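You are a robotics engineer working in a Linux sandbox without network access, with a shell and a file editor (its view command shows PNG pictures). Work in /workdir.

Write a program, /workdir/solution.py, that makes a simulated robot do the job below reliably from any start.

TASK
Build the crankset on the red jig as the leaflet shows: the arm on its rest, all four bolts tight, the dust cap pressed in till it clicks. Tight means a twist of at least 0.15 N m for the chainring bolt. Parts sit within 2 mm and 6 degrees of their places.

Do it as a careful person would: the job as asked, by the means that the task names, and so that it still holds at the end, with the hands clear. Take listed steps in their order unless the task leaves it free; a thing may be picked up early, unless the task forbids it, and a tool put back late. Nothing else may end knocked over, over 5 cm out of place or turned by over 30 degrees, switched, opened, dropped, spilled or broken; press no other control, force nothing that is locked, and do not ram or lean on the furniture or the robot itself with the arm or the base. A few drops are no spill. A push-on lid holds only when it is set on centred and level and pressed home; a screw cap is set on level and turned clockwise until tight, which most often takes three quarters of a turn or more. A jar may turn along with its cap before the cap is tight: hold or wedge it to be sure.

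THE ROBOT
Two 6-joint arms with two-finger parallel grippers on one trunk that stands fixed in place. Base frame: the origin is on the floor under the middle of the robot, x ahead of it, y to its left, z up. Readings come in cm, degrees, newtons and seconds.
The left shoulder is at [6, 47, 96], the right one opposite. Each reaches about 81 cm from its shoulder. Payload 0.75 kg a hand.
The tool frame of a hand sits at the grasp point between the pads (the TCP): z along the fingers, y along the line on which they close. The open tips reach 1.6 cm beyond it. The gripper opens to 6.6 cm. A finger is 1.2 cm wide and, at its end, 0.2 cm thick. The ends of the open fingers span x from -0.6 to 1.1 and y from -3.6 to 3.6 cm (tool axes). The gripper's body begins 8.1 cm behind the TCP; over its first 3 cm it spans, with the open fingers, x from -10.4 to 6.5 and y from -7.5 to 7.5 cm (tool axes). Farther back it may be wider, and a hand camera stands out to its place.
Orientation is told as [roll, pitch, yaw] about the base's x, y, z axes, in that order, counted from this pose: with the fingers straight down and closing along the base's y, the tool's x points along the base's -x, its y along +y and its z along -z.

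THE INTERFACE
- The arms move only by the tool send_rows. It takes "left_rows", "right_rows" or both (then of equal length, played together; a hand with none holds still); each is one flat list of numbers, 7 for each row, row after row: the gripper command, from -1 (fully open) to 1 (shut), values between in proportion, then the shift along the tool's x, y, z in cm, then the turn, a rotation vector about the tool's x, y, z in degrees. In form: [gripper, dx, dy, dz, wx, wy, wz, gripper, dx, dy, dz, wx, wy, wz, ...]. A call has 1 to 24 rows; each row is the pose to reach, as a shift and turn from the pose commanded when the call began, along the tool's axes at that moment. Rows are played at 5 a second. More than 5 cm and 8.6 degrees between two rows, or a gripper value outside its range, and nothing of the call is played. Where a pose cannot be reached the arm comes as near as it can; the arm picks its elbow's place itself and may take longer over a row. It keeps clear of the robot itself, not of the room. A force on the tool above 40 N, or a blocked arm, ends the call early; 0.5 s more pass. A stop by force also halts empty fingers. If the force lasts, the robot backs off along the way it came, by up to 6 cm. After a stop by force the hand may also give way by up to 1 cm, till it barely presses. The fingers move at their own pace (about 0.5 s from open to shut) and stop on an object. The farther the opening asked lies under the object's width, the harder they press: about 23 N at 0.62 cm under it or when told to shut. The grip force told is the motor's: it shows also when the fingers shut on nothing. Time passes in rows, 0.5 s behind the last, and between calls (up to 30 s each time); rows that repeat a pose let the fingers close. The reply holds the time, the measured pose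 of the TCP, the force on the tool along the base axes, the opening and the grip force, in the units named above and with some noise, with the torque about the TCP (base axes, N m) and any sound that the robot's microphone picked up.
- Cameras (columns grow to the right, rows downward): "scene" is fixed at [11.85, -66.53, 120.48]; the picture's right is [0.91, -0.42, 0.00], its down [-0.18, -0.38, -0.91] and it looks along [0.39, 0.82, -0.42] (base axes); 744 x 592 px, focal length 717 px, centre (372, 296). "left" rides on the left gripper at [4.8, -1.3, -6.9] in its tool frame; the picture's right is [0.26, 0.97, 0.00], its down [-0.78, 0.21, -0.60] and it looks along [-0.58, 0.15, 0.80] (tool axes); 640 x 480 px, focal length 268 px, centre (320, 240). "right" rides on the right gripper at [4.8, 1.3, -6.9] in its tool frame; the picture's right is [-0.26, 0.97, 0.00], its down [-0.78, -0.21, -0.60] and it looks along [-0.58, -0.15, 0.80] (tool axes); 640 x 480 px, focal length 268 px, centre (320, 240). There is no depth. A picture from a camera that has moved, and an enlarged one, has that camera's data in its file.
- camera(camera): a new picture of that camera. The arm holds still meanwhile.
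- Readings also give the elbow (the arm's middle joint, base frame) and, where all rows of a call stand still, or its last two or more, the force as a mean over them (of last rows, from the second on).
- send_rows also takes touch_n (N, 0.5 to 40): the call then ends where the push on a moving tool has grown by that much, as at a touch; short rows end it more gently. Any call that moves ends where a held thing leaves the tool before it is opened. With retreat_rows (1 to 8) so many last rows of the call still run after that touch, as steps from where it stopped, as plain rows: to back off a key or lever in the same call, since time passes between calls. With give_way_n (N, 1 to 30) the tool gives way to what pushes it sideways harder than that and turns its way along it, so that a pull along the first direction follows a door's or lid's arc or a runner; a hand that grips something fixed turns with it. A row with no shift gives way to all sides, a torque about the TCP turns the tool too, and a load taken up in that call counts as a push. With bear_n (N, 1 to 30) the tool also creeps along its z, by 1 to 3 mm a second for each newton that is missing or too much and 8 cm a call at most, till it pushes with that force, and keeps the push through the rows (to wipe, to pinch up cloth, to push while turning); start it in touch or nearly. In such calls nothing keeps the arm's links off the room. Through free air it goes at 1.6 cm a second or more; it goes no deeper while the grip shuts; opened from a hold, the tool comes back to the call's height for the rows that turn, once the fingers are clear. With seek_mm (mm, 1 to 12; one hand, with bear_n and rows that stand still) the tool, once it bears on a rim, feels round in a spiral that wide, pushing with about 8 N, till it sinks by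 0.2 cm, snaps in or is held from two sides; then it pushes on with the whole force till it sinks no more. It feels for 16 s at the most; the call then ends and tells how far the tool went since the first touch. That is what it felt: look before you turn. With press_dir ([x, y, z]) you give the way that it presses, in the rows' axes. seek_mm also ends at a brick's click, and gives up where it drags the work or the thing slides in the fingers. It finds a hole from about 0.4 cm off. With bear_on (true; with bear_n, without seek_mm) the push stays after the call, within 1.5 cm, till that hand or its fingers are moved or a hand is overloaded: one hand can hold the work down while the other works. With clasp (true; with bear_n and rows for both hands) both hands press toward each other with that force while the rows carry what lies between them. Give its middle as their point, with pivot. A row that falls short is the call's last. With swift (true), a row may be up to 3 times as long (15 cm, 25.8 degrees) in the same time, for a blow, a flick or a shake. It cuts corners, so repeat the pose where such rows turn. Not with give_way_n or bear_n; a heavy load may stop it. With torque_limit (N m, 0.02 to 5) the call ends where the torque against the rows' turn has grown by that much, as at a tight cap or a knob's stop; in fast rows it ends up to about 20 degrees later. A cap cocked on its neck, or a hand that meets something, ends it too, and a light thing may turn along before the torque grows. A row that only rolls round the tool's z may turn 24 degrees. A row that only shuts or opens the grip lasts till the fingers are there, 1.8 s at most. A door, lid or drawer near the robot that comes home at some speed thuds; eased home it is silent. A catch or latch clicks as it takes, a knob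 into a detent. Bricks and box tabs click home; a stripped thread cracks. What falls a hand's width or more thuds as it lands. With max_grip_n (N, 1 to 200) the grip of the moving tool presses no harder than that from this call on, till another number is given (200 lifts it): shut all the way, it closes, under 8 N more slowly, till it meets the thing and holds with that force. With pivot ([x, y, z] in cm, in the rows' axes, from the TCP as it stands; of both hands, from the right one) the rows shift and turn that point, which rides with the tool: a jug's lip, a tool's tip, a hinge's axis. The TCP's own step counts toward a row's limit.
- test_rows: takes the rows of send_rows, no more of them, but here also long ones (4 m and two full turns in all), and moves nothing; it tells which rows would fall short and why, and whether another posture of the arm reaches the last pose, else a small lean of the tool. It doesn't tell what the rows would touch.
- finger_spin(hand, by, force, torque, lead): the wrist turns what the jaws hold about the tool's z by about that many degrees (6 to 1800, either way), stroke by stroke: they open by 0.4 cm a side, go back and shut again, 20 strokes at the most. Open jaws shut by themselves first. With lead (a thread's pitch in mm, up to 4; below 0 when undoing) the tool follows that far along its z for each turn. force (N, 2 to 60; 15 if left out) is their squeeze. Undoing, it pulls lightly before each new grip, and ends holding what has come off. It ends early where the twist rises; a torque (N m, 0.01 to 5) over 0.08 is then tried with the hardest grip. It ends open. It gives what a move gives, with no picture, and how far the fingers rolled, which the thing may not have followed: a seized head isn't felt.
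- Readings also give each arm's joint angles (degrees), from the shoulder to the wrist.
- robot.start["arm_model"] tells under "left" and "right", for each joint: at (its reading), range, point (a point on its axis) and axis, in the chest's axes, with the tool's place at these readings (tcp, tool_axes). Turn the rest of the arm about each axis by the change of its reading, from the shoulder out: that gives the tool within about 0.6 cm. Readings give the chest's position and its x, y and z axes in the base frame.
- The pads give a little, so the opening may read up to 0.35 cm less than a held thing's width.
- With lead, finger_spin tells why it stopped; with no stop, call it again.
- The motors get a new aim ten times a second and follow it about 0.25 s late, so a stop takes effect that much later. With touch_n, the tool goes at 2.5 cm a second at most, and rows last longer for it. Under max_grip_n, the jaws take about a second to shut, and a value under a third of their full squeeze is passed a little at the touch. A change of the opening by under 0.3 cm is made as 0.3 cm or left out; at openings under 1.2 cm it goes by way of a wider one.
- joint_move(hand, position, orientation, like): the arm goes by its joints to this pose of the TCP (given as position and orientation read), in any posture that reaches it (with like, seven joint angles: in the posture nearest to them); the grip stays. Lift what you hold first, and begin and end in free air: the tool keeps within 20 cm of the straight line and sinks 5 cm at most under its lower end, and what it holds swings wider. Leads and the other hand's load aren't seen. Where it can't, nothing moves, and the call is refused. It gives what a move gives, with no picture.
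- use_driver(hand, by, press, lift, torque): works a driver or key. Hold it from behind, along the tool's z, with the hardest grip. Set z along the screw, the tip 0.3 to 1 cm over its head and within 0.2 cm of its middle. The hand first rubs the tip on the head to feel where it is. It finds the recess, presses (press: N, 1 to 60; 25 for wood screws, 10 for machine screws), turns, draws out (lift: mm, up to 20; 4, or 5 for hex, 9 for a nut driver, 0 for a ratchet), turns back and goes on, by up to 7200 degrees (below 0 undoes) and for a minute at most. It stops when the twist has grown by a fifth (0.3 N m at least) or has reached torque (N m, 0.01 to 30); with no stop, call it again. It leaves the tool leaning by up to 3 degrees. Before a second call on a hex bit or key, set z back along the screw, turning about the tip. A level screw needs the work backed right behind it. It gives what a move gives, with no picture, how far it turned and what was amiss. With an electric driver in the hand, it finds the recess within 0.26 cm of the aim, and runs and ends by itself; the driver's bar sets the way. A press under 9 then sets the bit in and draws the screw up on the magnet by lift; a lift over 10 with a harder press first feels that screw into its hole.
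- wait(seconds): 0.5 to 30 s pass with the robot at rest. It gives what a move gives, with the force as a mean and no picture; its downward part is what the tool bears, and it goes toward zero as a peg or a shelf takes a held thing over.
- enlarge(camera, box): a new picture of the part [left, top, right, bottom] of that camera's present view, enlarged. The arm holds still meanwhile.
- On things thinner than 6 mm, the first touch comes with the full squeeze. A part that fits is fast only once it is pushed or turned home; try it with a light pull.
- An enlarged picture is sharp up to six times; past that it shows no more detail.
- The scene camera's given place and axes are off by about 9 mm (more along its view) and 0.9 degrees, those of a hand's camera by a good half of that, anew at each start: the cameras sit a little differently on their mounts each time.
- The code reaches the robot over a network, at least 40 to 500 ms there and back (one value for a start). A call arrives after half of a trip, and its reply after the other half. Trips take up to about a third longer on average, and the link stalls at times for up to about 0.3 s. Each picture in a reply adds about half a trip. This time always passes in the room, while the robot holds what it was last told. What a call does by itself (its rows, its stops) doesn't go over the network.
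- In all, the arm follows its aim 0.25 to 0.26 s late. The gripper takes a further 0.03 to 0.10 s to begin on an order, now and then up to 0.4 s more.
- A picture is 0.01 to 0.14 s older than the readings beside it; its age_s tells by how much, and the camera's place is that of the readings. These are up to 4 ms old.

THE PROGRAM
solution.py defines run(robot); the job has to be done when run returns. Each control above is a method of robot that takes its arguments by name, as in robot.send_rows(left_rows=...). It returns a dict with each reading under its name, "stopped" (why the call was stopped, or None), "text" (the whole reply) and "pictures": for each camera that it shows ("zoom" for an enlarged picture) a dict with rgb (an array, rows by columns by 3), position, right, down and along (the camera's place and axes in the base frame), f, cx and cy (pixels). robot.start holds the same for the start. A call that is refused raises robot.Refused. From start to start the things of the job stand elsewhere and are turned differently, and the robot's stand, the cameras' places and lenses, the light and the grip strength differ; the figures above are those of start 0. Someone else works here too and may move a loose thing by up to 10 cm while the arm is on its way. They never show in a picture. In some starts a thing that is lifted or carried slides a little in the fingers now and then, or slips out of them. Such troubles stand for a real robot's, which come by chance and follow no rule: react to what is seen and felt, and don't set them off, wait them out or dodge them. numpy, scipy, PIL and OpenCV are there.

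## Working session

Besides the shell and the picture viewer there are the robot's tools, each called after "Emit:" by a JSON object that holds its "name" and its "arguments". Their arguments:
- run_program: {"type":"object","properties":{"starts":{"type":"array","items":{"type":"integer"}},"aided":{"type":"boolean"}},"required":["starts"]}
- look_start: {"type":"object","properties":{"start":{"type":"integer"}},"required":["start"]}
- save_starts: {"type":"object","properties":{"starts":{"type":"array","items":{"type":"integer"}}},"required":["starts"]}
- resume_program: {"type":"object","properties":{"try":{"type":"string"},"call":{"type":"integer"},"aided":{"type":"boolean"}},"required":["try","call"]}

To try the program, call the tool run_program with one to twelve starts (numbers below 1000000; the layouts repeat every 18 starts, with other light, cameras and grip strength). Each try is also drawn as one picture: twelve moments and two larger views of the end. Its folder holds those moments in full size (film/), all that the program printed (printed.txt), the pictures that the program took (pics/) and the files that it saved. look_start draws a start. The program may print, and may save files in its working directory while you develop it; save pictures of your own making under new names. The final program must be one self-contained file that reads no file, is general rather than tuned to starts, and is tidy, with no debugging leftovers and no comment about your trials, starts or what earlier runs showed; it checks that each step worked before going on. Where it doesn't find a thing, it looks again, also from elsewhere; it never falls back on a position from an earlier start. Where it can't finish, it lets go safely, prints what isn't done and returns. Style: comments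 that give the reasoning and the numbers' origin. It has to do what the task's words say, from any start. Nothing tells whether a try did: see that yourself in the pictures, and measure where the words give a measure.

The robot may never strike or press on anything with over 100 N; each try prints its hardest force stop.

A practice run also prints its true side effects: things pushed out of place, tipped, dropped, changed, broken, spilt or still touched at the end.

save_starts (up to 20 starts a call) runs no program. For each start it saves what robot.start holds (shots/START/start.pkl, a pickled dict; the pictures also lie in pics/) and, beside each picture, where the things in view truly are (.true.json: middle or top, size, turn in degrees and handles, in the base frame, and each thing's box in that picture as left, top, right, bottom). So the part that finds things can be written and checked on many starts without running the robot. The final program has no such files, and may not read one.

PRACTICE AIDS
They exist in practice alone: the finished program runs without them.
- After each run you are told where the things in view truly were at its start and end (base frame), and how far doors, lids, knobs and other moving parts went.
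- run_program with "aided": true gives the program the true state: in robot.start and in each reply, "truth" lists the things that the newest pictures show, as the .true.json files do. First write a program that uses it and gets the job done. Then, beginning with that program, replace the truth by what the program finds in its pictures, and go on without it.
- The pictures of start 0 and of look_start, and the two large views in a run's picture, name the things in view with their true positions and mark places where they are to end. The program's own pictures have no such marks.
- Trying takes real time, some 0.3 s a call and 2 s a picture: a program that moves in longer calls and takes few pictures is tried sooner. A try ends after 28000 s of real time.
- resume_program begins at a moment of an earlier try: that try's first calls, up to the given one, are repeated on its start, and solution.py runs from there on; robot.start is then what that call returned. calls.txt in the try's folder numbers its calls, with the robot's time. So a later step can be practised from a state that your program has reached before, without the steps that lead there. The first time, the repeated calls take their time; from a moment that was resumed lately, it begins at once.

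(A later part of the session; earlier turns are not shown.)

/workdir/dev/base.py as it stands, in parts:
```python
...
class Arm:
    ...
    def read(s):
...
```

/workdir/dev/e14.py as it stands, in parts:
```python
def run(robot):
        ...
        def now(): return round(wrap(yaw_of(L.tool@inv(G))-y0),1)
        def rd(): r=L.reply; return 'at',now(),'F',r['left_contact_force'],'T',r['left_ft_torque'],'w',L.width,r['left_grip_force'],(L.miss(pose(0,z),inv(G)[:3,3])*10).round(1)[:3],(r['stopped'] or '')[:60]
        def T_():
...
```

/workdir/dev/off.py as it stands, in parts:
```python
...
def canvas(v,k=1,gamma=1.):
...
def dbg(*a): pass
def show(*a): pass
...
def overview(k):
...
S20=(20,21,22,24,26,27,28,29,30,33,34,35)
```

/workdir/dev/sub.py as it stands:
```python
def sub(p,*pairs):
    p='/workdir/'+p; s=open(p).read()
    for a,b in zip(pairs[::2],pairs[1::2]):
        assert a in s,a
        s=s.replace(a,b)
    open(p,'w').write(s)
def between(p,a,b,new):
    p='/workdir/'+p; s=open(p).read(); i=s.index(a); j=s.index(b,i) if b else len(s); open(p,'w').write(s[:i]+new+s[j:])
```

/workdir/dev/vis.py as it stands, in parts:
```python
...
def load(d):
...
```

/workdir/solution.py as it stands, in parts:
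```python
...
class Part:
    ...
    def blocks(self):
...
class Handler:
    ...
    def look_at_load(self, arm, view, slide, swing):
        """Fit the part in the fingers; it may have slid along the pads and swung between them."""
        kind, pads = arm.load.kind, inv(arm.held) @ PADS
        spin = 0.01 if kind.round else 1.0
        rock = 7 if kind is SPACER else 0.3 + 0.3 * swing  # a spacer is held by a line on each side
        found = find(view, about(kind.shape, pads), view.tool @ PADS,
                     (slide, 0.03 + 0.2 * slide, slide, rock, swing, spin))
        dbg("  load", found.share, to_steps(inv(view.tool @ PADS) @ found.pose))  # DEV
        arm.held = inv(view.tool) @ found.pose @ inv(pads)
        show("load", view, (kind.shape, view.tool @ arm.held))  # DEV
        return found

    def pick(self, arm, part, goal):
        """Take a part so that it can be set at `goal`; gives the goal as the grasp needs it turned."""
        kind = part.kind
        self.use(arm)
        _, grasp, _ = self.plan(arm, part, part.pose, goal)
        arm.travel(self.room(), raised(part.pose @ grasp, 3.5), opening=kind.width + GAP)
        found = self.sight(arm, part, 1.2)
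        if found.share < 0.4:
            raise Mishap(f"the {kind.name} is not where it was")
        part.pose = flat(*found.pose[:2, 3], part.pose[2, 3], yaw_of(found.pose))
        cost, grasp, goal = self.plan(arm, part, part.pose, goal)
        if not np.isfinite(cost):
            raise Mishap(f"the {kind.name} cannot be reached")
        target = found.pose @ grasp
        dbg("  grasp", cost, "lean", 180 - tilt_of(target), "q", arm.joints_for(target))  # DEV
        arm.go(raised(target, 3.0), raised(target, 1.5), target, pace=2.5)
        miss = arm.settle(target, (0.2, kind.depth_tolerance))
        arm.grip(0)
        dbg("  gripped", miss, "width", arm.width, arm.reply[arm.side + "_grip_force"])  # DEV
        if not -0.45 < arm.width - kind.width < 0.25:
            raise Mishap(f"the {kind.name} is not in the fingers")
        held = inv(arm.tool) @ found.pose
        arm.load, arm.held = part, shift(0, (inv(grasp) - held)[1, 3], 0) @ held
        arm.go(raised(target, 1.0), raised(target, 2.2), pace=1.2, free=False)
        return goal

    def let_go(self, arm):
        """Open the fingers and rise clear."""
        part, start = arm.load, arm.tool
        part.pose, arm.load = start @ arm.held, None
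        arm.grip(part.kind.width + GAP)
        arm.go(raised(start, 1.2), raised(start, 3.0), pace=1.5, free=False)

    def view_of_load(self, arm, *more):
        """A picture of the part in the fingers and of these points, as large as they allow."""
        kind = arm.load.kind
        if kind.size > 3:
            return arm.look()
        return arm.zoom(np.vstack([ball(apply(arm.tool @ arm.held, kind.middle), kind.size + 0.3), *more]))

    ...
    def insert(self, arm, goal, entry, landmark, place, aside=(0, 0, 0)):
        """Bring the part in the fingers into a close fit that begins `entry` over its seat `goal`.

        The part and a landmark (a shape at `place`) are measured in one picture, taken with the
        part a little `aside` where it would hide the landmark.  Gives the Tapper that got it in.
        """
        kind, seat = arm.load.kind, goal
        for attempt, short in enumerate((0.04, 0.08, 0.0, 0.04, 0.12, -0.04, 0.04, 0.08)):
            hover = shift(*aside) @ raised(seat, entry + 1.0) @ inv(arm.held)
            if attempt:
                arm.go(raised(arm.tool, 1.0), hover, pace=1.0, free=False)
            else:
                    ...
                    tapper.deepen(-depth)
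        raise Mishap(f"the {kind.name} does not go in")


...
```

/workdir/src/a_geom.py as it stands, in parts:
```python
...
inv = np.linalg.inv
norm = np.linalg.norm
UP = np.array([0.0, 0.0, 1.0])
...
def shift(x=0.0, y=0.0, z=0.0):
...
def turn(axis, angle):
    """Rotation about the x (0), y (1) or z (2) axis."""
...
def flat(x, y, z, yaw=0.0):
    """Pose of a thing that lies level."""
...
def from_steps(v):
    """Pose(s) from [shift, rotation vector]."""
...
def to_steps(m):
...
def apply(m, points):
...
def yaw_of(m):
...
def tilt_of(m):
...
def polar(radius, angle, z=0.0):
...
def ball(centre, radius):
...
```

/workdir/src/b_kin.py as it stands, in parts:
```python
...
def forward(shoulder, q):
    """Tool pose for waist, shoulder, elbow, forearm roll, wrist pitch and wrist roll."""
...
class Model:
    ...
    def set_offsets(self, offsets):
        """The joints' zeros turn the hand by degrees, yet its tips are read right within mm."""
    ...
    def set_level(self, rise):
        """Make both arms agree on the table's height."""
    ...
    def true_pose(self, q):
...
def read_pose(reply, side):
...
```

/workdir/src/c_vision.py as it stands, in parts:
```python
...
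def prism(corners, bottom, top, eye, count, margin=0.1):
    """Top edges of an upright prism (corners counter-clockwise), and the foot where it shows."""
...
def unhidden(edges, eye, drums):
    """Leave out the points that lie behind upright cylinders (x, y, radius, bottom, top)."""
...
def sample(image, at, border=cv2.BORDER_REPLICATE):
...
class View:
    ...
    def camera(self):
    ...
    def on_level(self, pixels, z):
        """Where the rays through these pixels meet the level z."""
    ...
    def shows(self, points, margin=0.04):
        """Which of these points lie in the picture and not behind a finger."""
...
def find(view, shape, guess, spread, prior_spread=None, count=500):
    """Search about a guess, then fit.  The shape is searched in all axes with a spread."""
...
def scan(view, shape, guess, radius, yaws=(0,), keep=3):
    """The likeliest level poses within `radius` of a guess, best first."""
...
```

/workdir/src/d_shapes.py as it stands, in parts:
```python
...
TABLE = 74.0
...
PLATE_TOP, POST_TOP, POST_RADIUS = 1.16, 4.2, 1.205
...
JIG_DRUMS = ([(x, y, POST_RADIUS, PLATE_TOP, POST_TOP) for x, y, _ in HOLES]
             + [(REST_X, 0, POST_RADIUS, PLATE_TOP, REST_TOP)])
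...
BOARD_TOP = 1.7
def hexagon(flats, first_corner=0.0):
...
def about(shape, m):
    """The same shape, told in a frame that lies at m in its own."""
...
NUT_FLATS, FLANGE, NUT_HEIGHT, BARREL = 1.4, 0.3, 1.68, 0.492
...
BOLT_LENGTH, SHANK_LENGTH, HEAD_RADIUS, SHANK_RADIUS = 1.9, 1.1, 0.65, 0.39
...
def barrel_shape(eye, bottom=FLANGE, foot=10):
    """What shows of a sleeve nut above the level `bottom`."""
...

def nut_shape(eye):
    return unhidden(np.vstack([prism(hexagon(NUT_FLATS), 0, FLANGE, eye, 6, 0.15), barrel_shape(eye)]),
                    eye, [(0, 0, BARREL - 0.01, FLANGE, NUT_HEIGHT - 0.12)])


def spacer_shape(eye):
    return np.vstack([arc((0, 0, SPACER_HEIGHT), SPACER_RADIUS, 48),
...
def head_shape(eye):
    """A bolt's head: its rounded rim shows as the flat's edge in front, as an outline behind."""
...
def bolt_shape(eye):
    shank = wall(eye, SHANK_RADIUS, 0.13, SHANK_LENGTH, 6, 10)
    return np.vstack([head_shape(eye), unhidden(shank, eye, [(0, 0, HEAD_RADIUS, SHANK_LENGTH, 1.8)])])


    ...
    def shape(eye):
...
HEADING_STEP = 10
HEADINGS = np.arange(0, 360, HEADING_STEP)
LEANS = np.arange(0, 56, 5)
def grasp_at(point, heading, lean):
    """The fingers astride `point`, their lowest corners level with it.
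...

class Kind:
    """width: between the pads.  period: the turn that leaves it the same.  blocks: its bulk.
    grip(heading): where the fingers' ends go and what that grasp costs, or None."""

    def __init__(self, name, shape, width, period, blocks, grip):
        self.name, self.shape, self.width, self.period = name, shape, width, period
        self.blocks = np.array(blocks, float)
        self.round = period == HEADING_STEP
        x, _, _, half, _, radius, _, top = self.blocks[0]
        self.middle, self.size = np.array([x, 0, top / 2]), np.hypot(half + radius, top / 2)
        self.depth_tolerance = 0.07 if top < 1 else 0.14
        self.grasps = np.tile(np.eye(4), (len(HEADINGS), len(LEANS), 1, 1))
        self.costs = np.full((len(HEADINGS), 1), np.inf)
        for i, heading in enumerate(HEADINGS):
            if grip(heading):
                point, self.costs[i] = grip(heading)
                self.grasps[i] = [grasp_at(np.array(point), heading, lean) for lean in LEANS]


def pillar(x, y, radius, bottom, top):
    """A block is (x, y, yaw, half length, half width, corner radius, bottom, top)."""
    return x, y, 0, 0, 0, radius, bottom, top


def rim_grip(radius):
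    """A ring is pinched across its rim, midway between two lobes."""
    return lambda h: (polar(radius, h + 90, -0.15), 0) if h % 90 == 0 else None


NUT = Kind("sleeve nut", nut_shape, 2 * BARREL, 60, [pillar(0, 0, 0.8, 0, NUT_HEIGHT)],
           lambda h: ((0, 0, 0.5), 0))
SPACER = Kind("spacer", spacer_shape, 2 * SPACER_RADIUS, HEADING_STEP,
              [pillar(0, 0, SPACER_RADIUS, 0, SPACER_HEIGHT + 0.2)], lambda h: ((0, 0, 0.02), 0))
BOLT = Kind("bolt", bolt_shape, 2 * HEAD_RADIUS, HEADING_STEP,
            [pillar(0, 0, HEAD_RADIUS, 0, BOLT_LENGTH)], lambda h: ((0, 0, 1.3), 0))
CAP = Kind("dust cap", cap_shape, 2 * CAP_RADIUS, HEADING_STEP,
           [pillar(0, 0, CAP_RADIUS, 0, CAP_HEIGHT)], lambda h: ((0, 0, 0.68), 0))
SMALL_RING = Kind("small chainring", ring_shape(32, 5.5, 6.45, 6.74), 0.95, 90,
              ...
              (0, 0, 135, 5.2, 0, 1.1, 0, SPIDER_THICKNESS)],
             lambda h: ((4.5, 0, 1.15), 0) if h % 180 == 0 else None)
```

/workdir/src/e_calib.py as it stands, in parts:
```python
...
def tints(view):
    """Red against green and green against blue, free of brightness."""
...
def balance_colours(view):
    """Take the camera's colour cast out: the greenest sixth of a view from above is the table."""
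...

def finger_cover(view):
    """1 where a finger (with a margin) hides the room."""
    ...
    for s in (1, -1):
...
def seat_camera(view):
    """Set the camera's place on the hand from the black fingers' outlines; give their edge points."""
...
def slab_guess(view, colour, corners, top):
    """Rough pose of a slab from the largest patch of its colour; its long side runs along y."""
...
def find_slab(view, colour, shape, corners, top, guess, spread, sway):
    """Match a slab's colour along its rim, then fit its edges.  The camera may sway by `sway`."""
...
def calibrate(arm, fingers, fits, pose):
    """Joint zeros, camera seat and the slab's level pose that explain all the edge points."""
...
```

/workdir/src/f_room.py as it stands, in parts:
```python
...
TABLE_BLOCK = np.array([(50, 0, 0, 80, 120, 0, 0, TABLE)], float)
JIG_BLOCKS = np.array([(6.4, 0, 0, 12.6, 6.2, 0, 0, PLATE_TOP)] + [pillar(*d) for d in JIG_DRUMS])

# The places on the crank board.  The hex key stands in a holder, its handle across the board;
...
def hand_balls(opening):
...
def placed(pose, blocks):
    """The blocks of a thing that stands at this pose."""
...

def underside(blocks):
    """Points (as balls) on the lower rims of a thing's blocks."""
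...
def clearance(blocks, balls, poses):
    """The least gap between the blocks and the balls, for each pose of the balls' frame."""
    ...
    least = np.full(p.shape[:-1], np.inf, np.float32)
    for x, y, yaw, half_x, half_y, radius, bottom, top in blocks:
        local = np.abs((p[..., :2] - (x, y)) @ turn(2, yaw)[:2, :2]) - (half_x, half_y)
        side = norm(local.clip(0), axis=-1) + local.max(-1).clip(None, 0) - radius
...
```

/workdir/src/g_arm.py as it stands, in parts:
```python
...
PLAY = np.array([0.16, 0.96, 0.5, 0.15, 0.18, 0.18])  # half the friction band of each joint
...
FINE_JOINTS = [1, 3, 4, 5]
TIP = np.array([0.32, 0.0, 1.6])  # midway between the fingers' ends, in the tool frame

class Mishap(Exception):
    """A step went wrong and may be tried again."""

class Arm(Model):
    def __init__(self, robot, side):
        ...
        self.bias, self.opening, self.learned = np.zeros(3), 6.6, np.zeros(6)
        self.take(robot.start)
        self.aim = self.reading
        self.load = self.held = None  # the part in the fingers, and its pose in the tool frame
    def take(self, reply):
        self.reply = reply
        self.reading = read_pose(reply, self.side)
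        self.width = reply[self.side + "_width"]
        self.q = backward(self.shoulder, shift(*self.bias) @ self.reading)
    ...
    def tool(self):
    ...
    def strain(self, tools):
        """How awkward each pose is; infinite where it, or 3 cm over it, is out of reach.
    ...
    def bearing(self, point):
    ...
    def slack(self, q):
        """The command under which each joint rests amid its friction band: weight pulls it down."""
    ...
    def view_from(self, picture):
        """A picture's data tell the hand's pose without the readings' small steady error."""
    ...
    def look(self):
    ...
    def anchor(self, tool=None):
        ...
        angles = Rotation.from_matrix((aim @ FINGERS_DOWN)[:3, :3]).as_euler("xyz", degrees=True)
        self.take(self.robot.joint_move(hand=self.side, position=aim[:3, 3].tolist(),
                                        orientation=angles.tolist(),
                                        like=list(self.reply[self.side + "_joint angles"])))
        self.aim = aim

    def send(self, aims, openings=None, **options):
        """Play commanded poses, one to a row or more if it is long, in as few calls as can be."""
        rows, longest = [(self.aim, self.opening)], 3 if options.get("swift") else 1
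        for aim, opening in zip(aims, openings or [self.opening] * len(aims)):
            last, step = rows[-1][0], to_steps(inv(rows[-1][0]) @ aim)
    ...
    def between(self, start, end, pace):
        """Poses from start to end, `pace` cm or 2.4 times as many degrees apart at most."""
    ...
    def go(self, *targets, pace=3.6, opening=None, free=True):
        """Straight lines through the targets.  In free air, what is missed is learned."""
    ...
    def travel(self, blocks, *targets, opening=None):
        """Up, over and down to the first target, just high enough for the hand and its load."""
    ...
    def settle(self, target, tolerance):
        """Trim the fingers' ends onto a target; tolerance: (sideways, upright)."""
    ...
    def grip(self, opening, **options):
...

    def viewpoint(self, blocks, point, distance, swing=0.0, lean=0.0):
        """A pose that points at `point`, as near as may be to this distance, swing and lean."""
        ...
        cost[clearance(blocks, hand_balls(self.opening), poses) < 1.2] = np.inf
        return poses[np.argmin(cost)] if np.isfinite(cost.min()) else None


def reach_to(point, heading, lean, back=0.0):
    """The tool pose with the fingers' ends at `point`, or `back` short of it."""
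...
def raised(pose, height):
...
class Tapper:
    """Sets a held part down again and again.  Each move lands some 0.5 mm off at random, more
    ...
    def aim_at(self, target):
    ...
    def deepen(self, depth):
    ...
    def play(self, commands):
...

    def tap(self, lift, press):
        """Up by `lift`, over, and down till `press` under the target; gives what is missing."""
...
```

View /tmp/a.png

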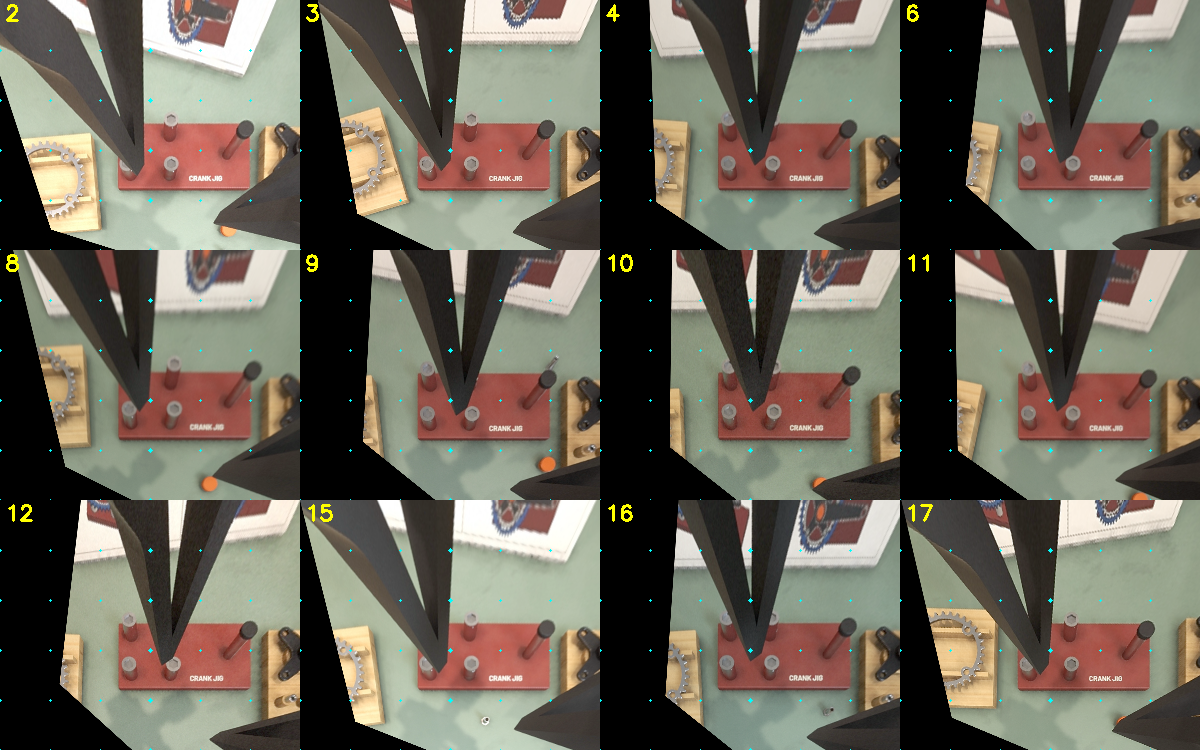

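```bash
cd /workdir && rm -rf bak && mkdir bak && cp -r src dev bak/ && cat > /tmp/e.py <<'E'
exec(open('/workdir/dev/sub.py').read())
# ---- shapes
sub('src/d_shapes.py',
'''def nut_shape(eye):
    return unhidden(np.vstack([prism(hexagon(NUT_FLATS), 0, FLANGE, eye, 6, 0.15), barrel_shape(eye)]),
                    eye, [(0, 0, BARREL - 0.01, FLANGE, NUT_HEIGHT - 0.12)])
''','''def nut_shape(eye):
    far, near = (0, FLANGE) if eye[2] > 0 else (FLANGE, 0)
    return unhidden(np.vstack([prism(hexagon(NUT_FLATS), far, near, eye, 6, 0.15), barrel_shape(eye)]),
                    eye, [(0, 0, BARREL - 0.01, FLANGE, NUT_HEIGHT - 0.12),
                          (0, 0, NUT_FLATS / 2, 0, FLANGE)])
''',
'''    return np.vstack([head_shape(eye), unhidden(shank, eye, [(0, 0, HEAD_RADIUS, SHANK_LENGTH, 1.8)])])
''','''    return unhidden(np.vstack([head_shape(eye), shank]), eye,
                    [(0, 0, HEAD_RADIUS - 0.01, SHANK_LENGTH, 1.8)])
''')
between('src/d_shapes.py','class Kind:','def pillar','''class Kind:
    """width: between the pads.  period: the turn that leaves it the same.  blocks: its bulk.
    grip(heading): where the fingers' ends go and which way the hand leans (1 or -1), or None."""

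    def __init__(self, name, shape, width, period, blocks, grip):
        self.name, self.shape, self.width, self.period = name, shape, width, period
        self.blocks = np.array(blocks, float)
        self.round = period == HEADING_STEP
        x, _, _, half, _, radius, _, top = self.blocks[0]
        self.middle, self.size = np.array([x, 0, top / 2]), np.hypot(half + radius, top / 2)
        self.small = self.size < 3
        self.depth_tolerance = 0.07 if top < 1 else 0.14
        self.upright, self.forms = self, [self]
        self.grasps = np.tile(np.eye(4), (len(HEADINGS), len(LEANS), 1, 1))
        self.taken = np.array([grip(heading) is not None for heading in HEADINGS])
        for i in np.flatnonzero(self.taken):
            point, way = grip(HEADINGS[i])
            self.grasps[i] = [grasp_at(np.array(point), HEADINGS[i], way * lean) for lean in LEANS]

    def may_lie(self, tilt, height, grip, slant):
        """Add the form in which it lies on its side, its foot toward x and `height` up.

        The hand comes from the top end's side, `grip` from the foot, camera down or camera up.
        Let go with less than `slant`, the part rocks onto its foot.
        """
        lie = shift(self.middle[2], 0, height) @ turn(1, -tilt) @ turn(2, 30)
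        point = (self.middle[2] - grip, 0, 0.12)
        form = Kind(self.name, about(self.shape, inv(lie)), self.width, 360,
                    [(0, 0, 0, 0.25, 0, 0.75, 0, 1.4)], {0: (point, 1), 180: (point, -1)}.get)
        form.upright, form.slants = self, np.linspace(0, slant, 4)
        form.stood = np.array([shift(z=0.012 * s) @ turn(1, -s) @ turn(2, 30) @ inv(lie)
                               for s in form.slants])
        self.forms.append(form)


''')
sub('src/d_shapes.py',"-0.15), 0) if h % 90","-0.15), 1) if h % 90","((0, 0, 0.5), 0))","((0, 0, 0.55), 1))","((0, 0, 0.02), 0))","((0, 0, 0.0), 1))",
"((0, 0, 1.3), 0))","((0, 0, 1.3), 1))","((0, 0, 0.68), 0))","((0, 0, 0.68), 1))",
"((4.5, 0, 1.15), 0) if h % 180 == 0 else None)\n","((4.5, 0, 1.15), 1) if h % 180 == 0 else None)\nNUT.may_lie(99, 0.74, 1.1, 24)\nBOLT.may_lie(90, 0.58, 1.6, 6)\n")
# ---- room
sub('src/f_room.py',
'''JIG_BLOCKS = np.array([(6.4, 0, 0, 12.6, 6.2, 0, 0, PLATE_TOP)] + [pillar(*d) for d in JIG_DRUMS])
''','''# Each group begins with its slab.  The leaflet stands behind the jig, leaning back.
JIG_BLOCKS = np.array([(6.4, 0, 0, 12.6, 6.2, 0, 0, PLATE_TOP), (0, 27, 0, 22, 8, 0, 0, 22)]
                      + [pillar(*d) for d in JIG_DRUMS])

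# The ring board: origin midway between the rings, which lie on two rails.
RING_STAND, RING_SPACING = 2.9, 18.4
RING_BOARD_BLOCKS = np.array([(-0.7, 0, 0, 18.5, 10, 0, 0, BOARD_TOP), (-0.7, 0, 0, 17, 5.5, 0, 0, 2.55)])
''',
'''def underside(blocks):''','''def corners_of(block):
    """Points that span a block."""
    x, y, yaw, half_x, half_y, radius, bottom, top = block
    rim = polar(1, np.arange(22.5, 360, 45))
    rim = 1.08 * radius * rim + np.sign(rim) * (half_x, half_y, 0)
    return np.vstack([apply(flat(x, y, z, yaw), rim) for z in (bottom, top)])


def within(block, points):
    """Which points lie over or under a block."""
    at = from_steps(np.pad(np.reshape(points, (-1, 3))[:, :2], ((0, 0), (0, 4))))
    return clearance([(*block[:6], -1, 1)], np.zeros((1, 4)), at) < 0


def underside(blocks):''',
'''    for x, y, yaw, half_x, half_y, radius, bottom, top in blocks:
        local =''','''    low, high = p.reshape(-1, 3).min(0), p.reshape(-1, 3).max(0)
    for x, y, yaw, half_x, half_y, radius, bottom, top in blocks:
        if norm(np.clip((x, y), low[:2], high[:2]) - (x, y)) > half_x + half_y + radius + 7:
            continue  # too far off to matter
        local =''')
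# ---- arm
sub('src/g_arm.py',
'''TIP = np.array''','''STIFFNESS = np.array([43, 265, 227, 10.4, 37, 10.4])  # N m a radian, measured under load
TIP = np.array''',
'''        self.take(robot.start)
''','''        self.heard_click = False
        self.table_rise = 0.0  # how much higher than thought this arm has felt the table
        self.take(robot.start)
''',
'''        self.reading = read_pose(reply, self.side)
''','''        self.heard_click |= "click" in reply["text"]
        self.reading = read_pose(reply, self.side)
''',
'''        self.take(self.robot.joint_move(hand=self.side, position=aim[:3, 3].tolist(),
                                        orientation=angles.tolist(),
                                        like=list(self.reply[self.side + "_joint angles"])))
        self.aim = aim
''','''        try:
            self.take(self.robot.joint_move(hand=self.side, position=aim[:3, 3].tolist(),
                                            orientation=angles.tolist(),
                                            like=list(self.reply[self.side + "_joint angles"])))
        except self.robot.Refused as refusal:
            dbg("REFUSED", refusal)  # DEV
            return  # the command as reckoned stays good to some millimetres
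        self.aim = aim
''',
'''    def viewpoint(''','''    def bear_down(self, force):
        """Push straight down with the fingers' ends, then let up.

        Each joint is bent by just its share of the force; a command that merely lay deeper would
        push sideways as well.  A friction of up to 8 N fades while the push lasts.
        """
        q, tip = self.q, apply(self.tool, TIP)
        levers = np.array([(tip - apply(self.true_pose(q + step), TIP))[2]
                           for step in 0.01 * np.eye(6)]) / np.radians(0.01) / 100
        bend = np.degrees(force * levers / STIFFNESS) + PLAY * np.clip(levers / 0.05, -1, 1)
        self.send([forward(self.shoulder, self.slack(q) + share * bend)
                   for share in (0.2, 0.4, 0.55, 0.7, 0.85, 1, 1, 1, 1, 1, 0.6, 0.3, 0)])

    def viewpoint(''',
'''        return poses[np.argmin(cost)] if np.isfinite(cost.min()) else None
''','''        if not np.isfinite(cost.min()):
            raise Mishap(f"the {self.side} hand cannot look there")
        return poses[np.argmin(cost)]
''',
'''    def tap(self, lift, press):''','''    def land(self):
        """Come down onto a surface near the target, with some 3 N, and let up at once.

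        The last of the way is the shoulder's alone, so that a stopped hand does not creep.
        """
        sink = np.degrees(1 / norm((self.target[:3, 3] - self.arm.base)[:2])) * np.eye(6)[1]
        rows = [self.level(-0.4, 1) + depth * sink for depth in (0, 0.3, 0.55, 0.8, 0.8)]
        return self.play([self.level(-0.8, 1)] + rows + [self.level(-0.4, 0) + 0.4 * sink])

    def tap(self, lift, press):''')
E
python3 /tmp/e.py
cat > src/h_survey.py <<'E'
# ---------------------------------------------------------------------------------------------
# Finding the jig, the boards and the parts.
# ---------------------------------------------------------------------------------------------

# Views for calibration, in the slab's frame: (point, distance, swing, lean).  They turn each
# wrist joint well both ways.
JIG_SIGHTS = (((5, 0, 1), 16, 0, 8), ((1, 0, 4), 7, 45, 0), ((1, 0, 4), 7, -45, 0),
              ((0, 0, 4), 6, 0, 25))
BOARD_SIGHTS = (((0, 0, 2), 22, -25, 10), ((-9, -3, 2), 12, 20, 0), ((6, -5, 2), 14, -45, 0),
                ((-4, -4, 2), 13, -20, 28))
TABLE_GRID = np.stack(np.meshgrid(np.arange(15.0, 85), np.arange(-65.0, 75), TABLE), -1)[:, :, 0]
GOOD_SHARE = 0.5  # a part in plain view shows 0.7 to 0.95 of its edges, anything else under 0.4


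def specks(view, blocks):
    """Pixels of small things on the table or the boards, the most striking first.

    On a top view of the picture, a small thing has edges in all directions, unlike a board's rim
    or a shadow; the weaker direction is its score.  What the blocks hide is left out.
    """
    hidden = finger_cover(view)
    for points in map(corners_of, blocks):
        if apply(inv(view.camera), points)[:, 2].min() > 1:
            outline = cv2.convexHull(view.pixels(points).clip(-9999, 9999).astype(np.int32))
            cv2.fillConvexPoly(hidden, outline, 1)
    eye, line = view.camera[:3, 3], np.arange(-36, 36, 0.15)
    grid = np.stack(np.meshgrid(line + eye[0], line + eye[1], TABLE + 1), -1)[:, :, 0]
    u = view.pixels(grid)
    clear = 1 - cv2.dilate(hidden, np.ones((5, 5), np.uint8)).astype(np.float32)
    seen = ((sample(clear, u, cv2.BORDER_CONSTANT) > 0.99) & ((grid - eye) @ view.camera[:3, 2] > 3)
            & (norm(grid - eye, axis=-1) < 1.8 * (eye[2] - TABLE))).astype(np.float32)
    top = sample(view.image, u)
    top /= cv2.GaussianBlur(top.mean(2) + 0.05, (0, 0), 10)[..., None]
    gx, gy = (cv2.Sobel(top, -1, *k, scale=1 / 8) * cv2.erode(seen, None)[..., None]
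              for k in ((1, 0), (0, 1)))
    xx, xy, yy = (cv2.GaussianBlur(a.sum(2), (0, 0), 3.5) for a in (gx * gx, gx * gy, gy * gy))
    score = np.sqrt(np.maximum((xx + yy) / 2 - np.hypot((xx - yy) / 2, xy), 0))
    score += 0.2 * cv2.GaussianBlur(sample(is_orange(view).astype(np.float32), u) * seen, (0, 0), 6)
    peaks = (score == cv2.dilate(score, np.ones((15, 15), np.uint8))) & (seen > 0) & (score > 0.04)
    return u[peaks][np.argsort(-score[peaks])]


def match(view, kind, guess, radius):
    """The best fit of a part that lies about level within `radius` of a guess, turned any way."""
    if kind.small:
        yaws, spread = np.arange(0, kind.period, 20), (0.08, 0.08, 0.07, 0.1, 0.1, 8)
    else:
        yaws, spread = np.arange(0, kind.period, 4), (0.2, 0.2, 0.2, 0.5, 1.5, 2)
    spread = np.array(spread) * (1, 1, 1, 1, 1, 0.001 if kind.round else 1)
    return max((find(view, kind.shape, pose, spread)
                for pose in scan(view, kind.shape, guess, radius, yaws)), key=lambda f: f.share)


class Part:
    def __init__(self, kind, pose):
        self.kind, self.pose, self.lost = kind, pose, False


class Finder:
    """The two arms, and what is known of the room."""

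    def __init__(self, robot):
        self.robot = robot
        self.left, self.right = self.arms = Arm(robot, "left"), Arm(robot, "right")
        self.slabs, self.fixtures, self.parts = TABLE_BLOCK, np.zeros((0, 8)), []
        self.bare = np.zeros(TABLE_GRID.shape[:2], np.uint8)

    def furnish(self, pose, blocks):
        self.slabs = np.vstack([self.slabs, placed(pose, blocks[:1])])
        self.fixtures = np.vstack([self.fixtures, placed(pose, blocks[1:])])

    def things(self, without=None):
        """The blocks of all that stands on the slabs, but for parts in hand and one more."""
        skip = (without, self.left.load, self.right.load)
        return np.vstack([self.fixtures] + [placed(p.pose, p.kind.blocks) for p in self.parts
                                            if p not in skip and not p.lost])

    def room(self, without=None):
        return np.vstack([self.slabs, self.things(without)])

    def ground(self, point):
        return max(slab[7] for slab in self.slabs if within(slab, point)[0] or slab[7] == TABLE)

    def park(self, arm):
        """Fold an arm away before its own shoulder, out of the other's reach."""
        home = reach_to(np.array([29.0, 1.06 * arm.shoulder[1], TABLE + 22]), 0, 0)
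        if norm(arm.tool[:3, 3] - home[:3, 3]) > 3:
            arm.travel(self.room(), home)

    def use(self, arm):
        self.park(self.right if arm is self.left else self.left)

    def look_from(self, arm, point, distance=16.0, swing=0.0, lean=0.0):
        """The camera sees best what lies up to 25 cm beyond the point that the fingers aim at."""
        self.use(arm)
        arm.opening = 6.6
        arm.travel(self.room(), arm.viewpoint(self.room(), point, distance, swing, lean))
        return arm.look()

    def learn_arm(self, arm, colour, shape, corners, top, blocks, sights):
        """Calibrate an arm on a slab, and enter that slab; gives its pose."""
        view = arm.view_from(self.robot.start["pictures"][arm.side])
        arm.lens = view.f, view.centre
        fingers = seat_camera(view)
        balance_colours(view)
        for station in (None, (38, 0.3), (38, 0.7), (38, 0.0), (48, 0.4)):
            arm.set_offsets(np.zeros(6))
            if station:
                view = self.look_from(arm, (station[0], station[1] * arm.shoulder[1], TABLE), 28)
            pose, fits = slab_guess(view, colour, corners, top), []
            if pose is None:
                continue
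            for sight, loose in zip((None,) + sights, [(4, 2.5), (1.5, 1)] + [(0.5, 0.4)] * 3):
                if sight:
                    room = np.vstack([self.room(), placed(pose, blocks)])
                    arm.travel(room, arm.viewpoint(room, apply(pose, sight[0]), *sight[1:]))
                    view = arm.look()
                fits.append(find_slab(view, colour, shape, corners, top, pose, *loose))
                if fits[-1].share < 0.15:
                    break
                pose, misses = calibrate(arm, fingers, fits, pose)
            else:
                dbg(arm.side, arm.offsets, pose[:3, 3], round(yaw_of(pose), 1), np.array(misses), np.array([f.share for f in fits]))  # DEV
                if np.median(misses) < 1.0:  # pixels
                    arm.set_level(TABLE - pose[2, 3])
                    pose = flat(*pose[:2, 3], TABLE, yaw_of(pose))
                    self.furnish(pose, blocks)
                    return pose
        raise Mishap(f"the {arm.side} hand's camera finds no board to go by")

    def sight(self, arm, part, radius):
        """Fit a part that is within `radius` of where it is thought to be."""
        kind, guess = part.kind, part.pose
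        if kind.small:
            view = arm.zoom(ball(apply(guess, kind.middle), kind.size + radius))
            found = match(view, kind, guess, radius)
        else:
            view = arm.look()
            found = find(view, kind.shape, guess, (radius / 2, radius / 2, 0.15, 0.5, 1.5, 3 * radius),
                         count=900)
        show("sight", view, (kind.shape, found.pose))  # DEV
        dbg("  sight", kind.name, found.share, to_steps(inv(guess) @ found.pose))  # DEV
        return found

    def small_parts(self, view, kinds, zone):
        """Enlarge the specks of a view that lie in a zone; yields the new parts of these kinds."""
        green = sample(is_green(view) & (1 - finger_cover(view)), view.pixels(TABLE_GRID),
                       cv2.BORDER_CONSTANT)
        self.bare |= green & (norm(TABLE_GRID - view.camera[:3, 3], axis=-1) < 45)
        pixels = specks(view, self.things())
        for pixel in pixels[within(zone, view.on_level(pixels, TABLE + 1))][:7]:
            # The speck may lie on any slab that its ray meets.
            places = [(*view.on_level(pixel, z + 0.6)[:2], z) for z in np.unique(self.slabs[:, 7])]
            places = [p for p in places if abs(self.ground(p) - p[2]) < 0.01] or places
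            if clearance(self.things(), np.array([(0, 0, 0.6, 0)]), shift(*places[0])) < 0.3:
                continue
            zoom = view.arm.zoom(np.vstack([ball(p + 0.6 * UP, 2.3) for p in places]))
            found, form = max(((match(zoom, form, shift(*p), 1.0), form) for p in places
                               for kind in kinds for form in kind.forms), key=lambda x: x[0].share)
            show("speck", zoom, (form.shape, found.pose))  # DEV
            dbg("  speck", form.name, form is form.upright, found.share, found.seen, found.pose[:3, 3])  # DEV
            if found.share > GOOD_SHARE and found.seen > 50:
                x, y, z = found.pose[:3, 3]
                level = min(places, key=lambda p: abs(p[2] - z))[2]
                yield Part(form, flat(x, y, level, yaw_of(found.pose)))

    def large_part(self, view, kind, guess, radius):
        """A ring or the crank near a guess: on its stand, or else on a board or the table."""
        for z in (guess[2, 3], TABLE + BOARD_TOP, TABLE):
            found = match(view, kind, raised(guess, z - guess[2, 3]), radius)
            show("large", view, (kind.shape, found.pose))  # DEV
            dbg("  large", kind.name, found.share, found.seen, found.pose[:3, 3], yaw_of(found.pose))  # DEV
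            if found.share > GOOD_SHARE and found.seen > 100:
                return Part(kind, found.pose)
        return None

    def search(self, part, radius=13.0):
        """Look for a part from ever other sides, about where it last was."""
        kind, last = part.kind.upright, apply(part.pose, part.kind.middle) * (1, 1, 0) + TABLE * UP
        arms = sorted(self.arms, key=lambda arm: norm(last - arm.base))
        for back, swing in ((9, 0), (14, 40), (14, -40), (0, 0), (20, 0)):
            for arm in [arm for arm in arms if norm(last - arm.base) < 80]:
                try:
                    view = self.look_from(arm, last - polar(back, arm.bearing(last) + swing), 16, swing)
                except Unreachable:
                    continue
                if kind.small:
                    found = next(self.small_parts(view, [kind], pillar(*last[:2], radius, 0, 0)), None)
                else:
                    found = self.large_part(view, kind, part.pose, radius)
                if found:
                    part.kind, part.pose, part.lost = found.kind, found.pose, False
                    return
        raise Unreachable(f"the {kind.name} is nowhere to be seen")


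E
cat > src/i_handle.py <<'E'
# ---------------------------------------------------------------------------------------------
# Handling parts: choosing a grasp, taking a part, and setting it down.
# ---------------------------------------------------------------------------------------------

GAP = 1.2  # the fingers open this much wider than the part
PADS = shift(0.32, 0, 1.2)  # where the pads bear, in the tool frame
DETOUR = 2.5  # what setting a part down on the way costs, next to the grasps' awkwardness


def transfers(kind, here, there):
    """The cost of each grasp from here to there, for each turn that leaves the part the same."""
    steps = range(0, len(HEADINGS), kind.period // HEADING_STEP)
    return here[..., None, :, :] + np.stack([np.roll(there, -k, -2) for k in steps], -3)


def cheapest(kind, here, there):
    return transfers(kind, here, there).min((-3, -2, -1))


class Handler(Finder):
    def grasp_costs(self, arm, part, poses, gap=GAP):
        """What each of a part's grasps costs, with the part at this pose or at each of these."""
        kind = part.kind
        tools = poses[..., None, None, :, :] @ kind.grasps[kind.taken]
        cost = arm.strain(tools) + (LEANS / 30) ** 2
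        ok = np.isfinite(cost)
        if ok.any():
            room, balls = self.room(part), hand_balls(kind.width + gap)
            ends = balls[:, 2] > 0
            body = clearance(room, balls[~ends], tools[ok])
            clear = np.minimum(body, clearance(room, balls[ends], tools[ok]) + 0.1) > 0
            cost[ok] += np.where(clear, 2 * (1 - body).clip(0) ** 2, np.inf)
        table = np.full(poses.shape[:-2] + kind.grasps.shape[:2], np.inf)
        table[..., kind.taken, :] = cost
        return table

    def plan(self, arm, part, goal):
        """The best grasp for a transfer, and the goal turned as that grasp needs it."""
        kind = part.kind
        total = transfers(kind, *(self.grasp_costs(arm, part, pose) for pose in (part.pose, goal)))
        k, i, j = np.unravel_index(np.argmin(total), total.shape)
        if not np.isfinite(total[k, i, j]):
            raise Mishap(f"the {kind.name} cannot be reached")
        dbg("  plan", arm.side, total[k, i, j], "lean", LEANS[j])  # DEV
        return kind.grasps[i, j], goal @ turn(2, k * kind.period)

    def spots(self, part, arms):
        """Poses on bare table that suit these arms, and what their want of room costs."""
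        kind = part.kind
        bare = cv2.morphologyEx(self.bare, cv2.MORPH_CLOSE, np.ones((5, 5), np.uint8))
        rim = cv2.distanceTransform(np.pad(bare, 1), cv2.DIST_L2, 5)[1:-1, 1:-1]
        places = TABLE_GRID[::2, ::2][rim[::2, ::2] > 2.5]
        far = np.max([np.abs(norm((places - arm.base)[:, :2], axis=1) - 45) for arm in arms], 0)
        places, far = places[far < 27], far[far < 27]
        yaws = np.arange(0, 360, 15) if kind.period == 360 else [0]
        poses = np.array([flat(*p, yaw) @ shift(-kind.middle[0]) for p in places for yaw in yaws])
        if not len(poses):
            raise Unreachable("no bare place on the table has been seen")
        outline = underside(kind.blocks) + (0, 0, 0.5, 0)
        cells = (outline[:, :2] @ poses[:, :2, :2].transpose(0, 2, 1) + poses[:, None, :2, 3]
                 - TABLE_GRID[0, 0, :2])
        free = np.minimum(clearance(self.room(part)[1:], outline, poses),
                          sample(rim, cells, cv2.BORDER_CONSTANT).min(1) - 0.5)
        cost = np.where(free > 0.7, 0.3 * (3.5 - free).clip(0) ** 2, np.inf)
        best = np.argsort(np.repeat(far, len(yaws)) + 2 * cost)[:1400 // kind.taken.sum()]
        return poses[best], cost[best]

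    def bring_in_reach(self, part, goal):
        """Only the left arm reaches the jig.  Where it cannot well take the part there in one
        grasp, either arm first moves the part to a better place on the table."""
        kind, left = part.kind, self.left
        there = self.grasp_costs(left, part, goal)
        direct = cheapest(kind, self.grasp_costs(left, part, part.pose), there)
        if direct < there.min() + DETOUR + 1:
            return
        spots, cost = self.spots(part, self.arms)
        onward = cost + cheapest(kind, self.grasp_costs(left, part, spots), there) + DETOUR
        totals = np.array([onward + cheapest(kind, self.grasp_costs(arm, part, part.pose),
                                             self.grasp_costs(arm, part, spots)) for arm in self.arms])
        k, i = np.unravel_index(np.argmin(totals), totals.shape)
        dbg("  direct", direct, "relay", totals[k, i], self.arms[k].side, spots[i][:3, 3], yaw_of(spots[i]))  # DEV
        if totals[k, i] < direct:
            self.move(self.arms[k], part, spots[i])
        elif not np.isfinite(direct):
            raise Unreachable(f"the {kind.name} cannot be brought to its place")

    def stand_up(self, part):
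        """A lying part is taken leaning to one side and put down leaning to the other.  Where the
        hand cannot lean that way, it first lays the part down in a better direction."""
        kind, options = part.kind, []
        for arm in self.arms:
            spots, cost = self.spots(part, [arm])
            here, laid = (self.grasp_costs(arm, part, poses) for poses in (part.pose, spots))
            stood = spots[:, None] @ kind.stood
            there = (self.grasp_costs(arm, part, stood) + cost[:, None, None, None]
                     + 3 * np.linspace(0, 1, len(kind.stood))[:, None, None] ** 2)
            direct = cheapest(kind, here, there)
            i, j = np.unravel_index(np.argmin(direct), direct.shape)
            options.append((direct[i, j], arm, stood[i, j], spots[i]))
            turned = cheapest(kind, here, laid) + cheapest(kind, laid, there.min((0, 1))) + cost
            options.append((turned.min() + DETOUR, arm, spots[np.argmin(turned)], None))
        cost, arm, goal, standing = min(options, key=lambda option: option[0])
        dbg("  stand up", [round(o[0], 1) for o in options], goal[:3, 3])  # DEV
        if not np.isfinite(cost):
            raise Unreachable(f"the lying {kind.name} cannot be stood up")
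        self.move(arm, part, goal)
        if standing is not None:
            part.kind, part.pose = kind.upright, standing

    def move(self, arm, part, goal):
        self.set_down(arm, self.pick(arm, part, goal))

    def look_at_load(self, arm, view):
        """Fit the part in the fingers; it may have slid along the pads and swung between them."""
        kind, pads = arm.load.kind, inv(arm.held) @ PADS
        spin, best = 0.01 if kind.round else 1.0, None
        for slide, swing in ((0.1, 2), (0.4, 9)):
            rock = 7 if kind is SPACER else 0.3 + 0.3 * swing  # a spacer is held along two lines
            found = find(view, about(kind.shape, pads), view.tool @ PADS,
                         (slide, 0.03 + 0.2 * slide, slide, rock, swing, spin), count=400 + 100 * swing)
            dbg("  load", found.share, to_steps(inv(view.tool @ PADS) @ found.pose))  # DEV
            if best is None or found.share > best.share + 0.08:
                best = found
            if best.share > 0.65:
                break
        arm.held = inv(view.tool) @ best.pose @ inv(pads)
        show("load", view, (kind.shape, view.tool @ arm.held))  # DEV

    def holds(self, arm, kind):
        """The pads give a little, and a bolt's head has flats."""
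        return -0.45 < arm.width - kind.width < 0.25

    def pick(self, arm, part, goal):
        """Take a part so that it can be set at `goal`; gives the goal as the grasp needs it turned."""
        kind = part.kind
        self.use(arm)
        grasp, _ = self.plan(arm, part, goal)
        arm.travel(self.room(), raised(part.pose @ grasp, 3.5), opening=kind.width + GAP)
        found = self.sight(arm, part, 1.2)
        if found.share < GOOD_SHARE:
            part.lost = True
            raise Mishap(f"the {kind.name} is not where it was")
        part.pose = raised(found.pose, part.pose[2, 3] - found.pose[2, 3])
        grasp, goal = self.plan(arm, part, goal)
        target = found.pose @ grasp
        arm.go(raised(target, 3.0), raised(target, 1.5), target, pace=2.5)
        miss = arm.settle(target, (0.2, kind.depth_tolerance))
        arm.grip(0)
        dbg("  gripped", miss, "width", arm.width, arm.reply[arm.side + "_grip_force"])  # DEV
        if not self.holds(arm, kind):
            raise Mishap(f"the {kind.name} is not in the fingers")
        held = inv(arm.tool) @ found.pose
        arm.load, arm.held = part, shift(0, (inv(grasp) - held)[1, 3], 0) @ held
        arm.go(raised(target, 1.0), raised(target, 2.2), pace=1.2, free=False)
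        return goal

    def let_go(self, arm):
        """Open the fingers and rise clear."""
        part, start = arm.load, arm.tool
        part.pose, arm.load = start @ arm.held, None
        arm.grip(part.kind.width + GAP)
        arm.go(raised(start, 1.2), raised(start, 3.0), pace=1.5, free=False)

    def view_of_load(self, arm, *more):
        """A picture of the part in the fingers and of these points, as large as they allow."""
        kind = arm.load.kind
        if not self.holds(arm, kind):
            raise Mishap(f"the {kind.name} has slipped from the fingers")
        if not kind.small:
            return arm.look()
        middle = apply(arm.tool @ arm.held, kind.middle)
        return arm.zoom(np.vstack([ball(middle, kind.size + 0.3), *more]))

    def set_down(self, arm, goal):
        """Put the part in the fingers on the table."""
        part = arm.load
        arm.travel(self.room(), raised(goal @ inv(arm.held), 1.5 + arm.table_rise))
        self.look_at_load(arm, self.view_of_load(arm))
        tapper = Tapper(arm, raised(goal @ inv(arm.held), arm.table_rise), arm.held[:3, 3])
        for _ in range(4):
            depth = tapper.land()[2]
            dbg("  down", depth, arm.table_rise, arm.reply[arm.side + "_contact_force"])  # DEV
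            if depth < 0.2:
                break
            tapper.aim_at(raised(tapper.target, -depth))  # it has met nothing yet
        if part.kind.small and part.kind is part.kind.upright:
            arm.table_rise = np.clip((arm.tool @ arm.held - goal)[2, 3], -0.5, 0.6)
        self.let_go(arm)
        part.pose = flat(*part.pose[:2, 3], goal[2, 3], yaw_of(part.pose))

    def insert(self, arm, goal, entry, landmark, place, aside=(0, 0, 0)):
        """Bring the part in the fingers into a close fit that begins `entry` over its seat `goal`.

        The part and a landmark (a shape at `place`) are measured in one picture, taken with the
        part a little `aside` where it would hide the landmark.  Gives the Tapper that got it in.
        """
        kind, seat = arm.load.kind, goal
        for attempt, short in enumerate((0.04, 0.08, 0.0, 0.04, 0.12, -0.04)):
            hover = shift(*aside) @ raised(seat, entry + 1.0) @ inv(arm.held)
            if attempt:
                arm.go(raised(arm.tool, 1.0), hover, pace=1.0, free=False)
            else:
                arm.travel(self.room(), raised(hover, 1.5), hover)
            view = self.view_of_load(arm, ball(raised(seat, entry)[:3, 3], kind.size + 0.4))
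            self.look_at_load(arm, view)
            found = find(view, landmark, place, (0.08, 0.08, 0.05, 0.1, 0.1, 0.3))
            show("mark", view, (kind.shape, view.tool @ arm.held), (landmark, found.pose))  # DEV
            dbg("  mark", found.share, to_steps(inv(place) @ found.pose), "tilt", tilt_of(view.tool @ arm.held))  # DEV
            seat = flat(*found.pose[:3, 3], yaw_of(found.pose)) @ inv(place) @ goal
            # Under load the hand creeps outward, so the aim is a little short, and it is varied.
            mouth = shift(*polar(-short, arm.q[0], entry)) @ seat
            if kind.round:
                mouth = flat(*mouth[:3, 3], yaw_of(arm.tool @ arm.held))
            if any(aside) or tilt_of(arm.tool @ arm.held) > 1:
                arm.go(raised(mouth, 0.8) @ inv(arm.held), pace=1.0)
            tapper = Tapper(arm, mouth @ inv(arm.held), arm.held[:3, 3])
            for _ in range(5):
                depth = tapper.tap(0.3, 0.4)[2]
                if depth > 0.15:
                    return tapper
                if depth < -0.12:  # it has not come down yet
                    tapper.deepen(-depth)
        raise Mishap(f"the {kind.name} does not go in")


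E
cat > /tmp/e.py <<'E'
exec(open('/workdir/dev/sub.py').read())
sub('src/g_arm.py','''class Arm(Model):''','''class Unreachable(Mishap):
    """A step cannot be done from where things are."""


class Arm(Model):''','raise Mishap(f"the {self.side} hand cannot look there")','raise Unreachable(f"the {self.side} hand cannot look there")')
sub('src/e_calib.py','''def finger_cover(view):''','''def is_green(view):
    warm, yellow = tints(view)
    return ((warm < -0.008) & (yellow > 0.005)).astype(np.uint8)


def is_orange(view):
    warm, yellow = tints(view)
    return (warm > 0.075) & (yellow > 0.065)


def finger_cover(view):''')
E
python3 /tmp/e.py
cat > /tmp/b.py <<'E'
exec(open('/workdir/dev/off.py').read())
ims=[]
for k in S20:
    R,T,J,B=overview(k); cap=[t for t in T if t['name']=='dust cap'][0]
    for c in (31,25,13,23,33):
        v=R.view(c); p=np.array([cap['centre']])+.6*UP
        if v.shows(p,.6)[0]:
            w,y=tints(v); u=v.pixels(p); print(k,c,'cap',sample(w,u),sample(y,u),end=' '); break
    v=R.view(31); w,y=tints(v); u=v.pixels(apply(B,[(x,-6.5,1.7) for x in range(-6,6)])); print('wood',np.median(sample(w,u)).round(3),np.median(sample(y,u)).round(3))
    im=canvas(v); im[is_green(v)>0]//=np.array([2,1,2],'u1'); im[is_orange(v)]=(255,0,255); ims.append(cv2.resize(im,None,fx=.5,fy=.5))
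cv2.imwrite('/tmp/a.png',np.vstack([np.hstack(ims[i:i+4]) for i in (0,4,8)]))
E
rm -f /tmp/a.png; python3 /tmp/b.py
```

```text
20 13 cap [0.14] [0.14] wood 0.024 0.056
21 33 cap [0.17] [0.14] wood 0.027 0.054
22 25 cap [0.12] [0.09] wood 0.034 0.058
24 31 cap [0.16] [0.12] wood 0.039 0.06
26 13 cap [0.16] [0.14] wood 0.033 0.057
27 31 cap [0.16] [0.13] wood 0.038 0.063
28 13 cap [0.18] [0.15] wood 0.032 0.058
29 25 cap [0.11] [0.1] wood 0.035 0.061
30 33 cap [0.16] [0.15] wood 0.016 0.058
33 33 cap [0.1] [0.09] wood 0.029 0.062
34 23 cap [0.17] [0.14] wood 0.041 0.065
35 13 cap [0.16] [0.13] wood 0.034 0.059
```

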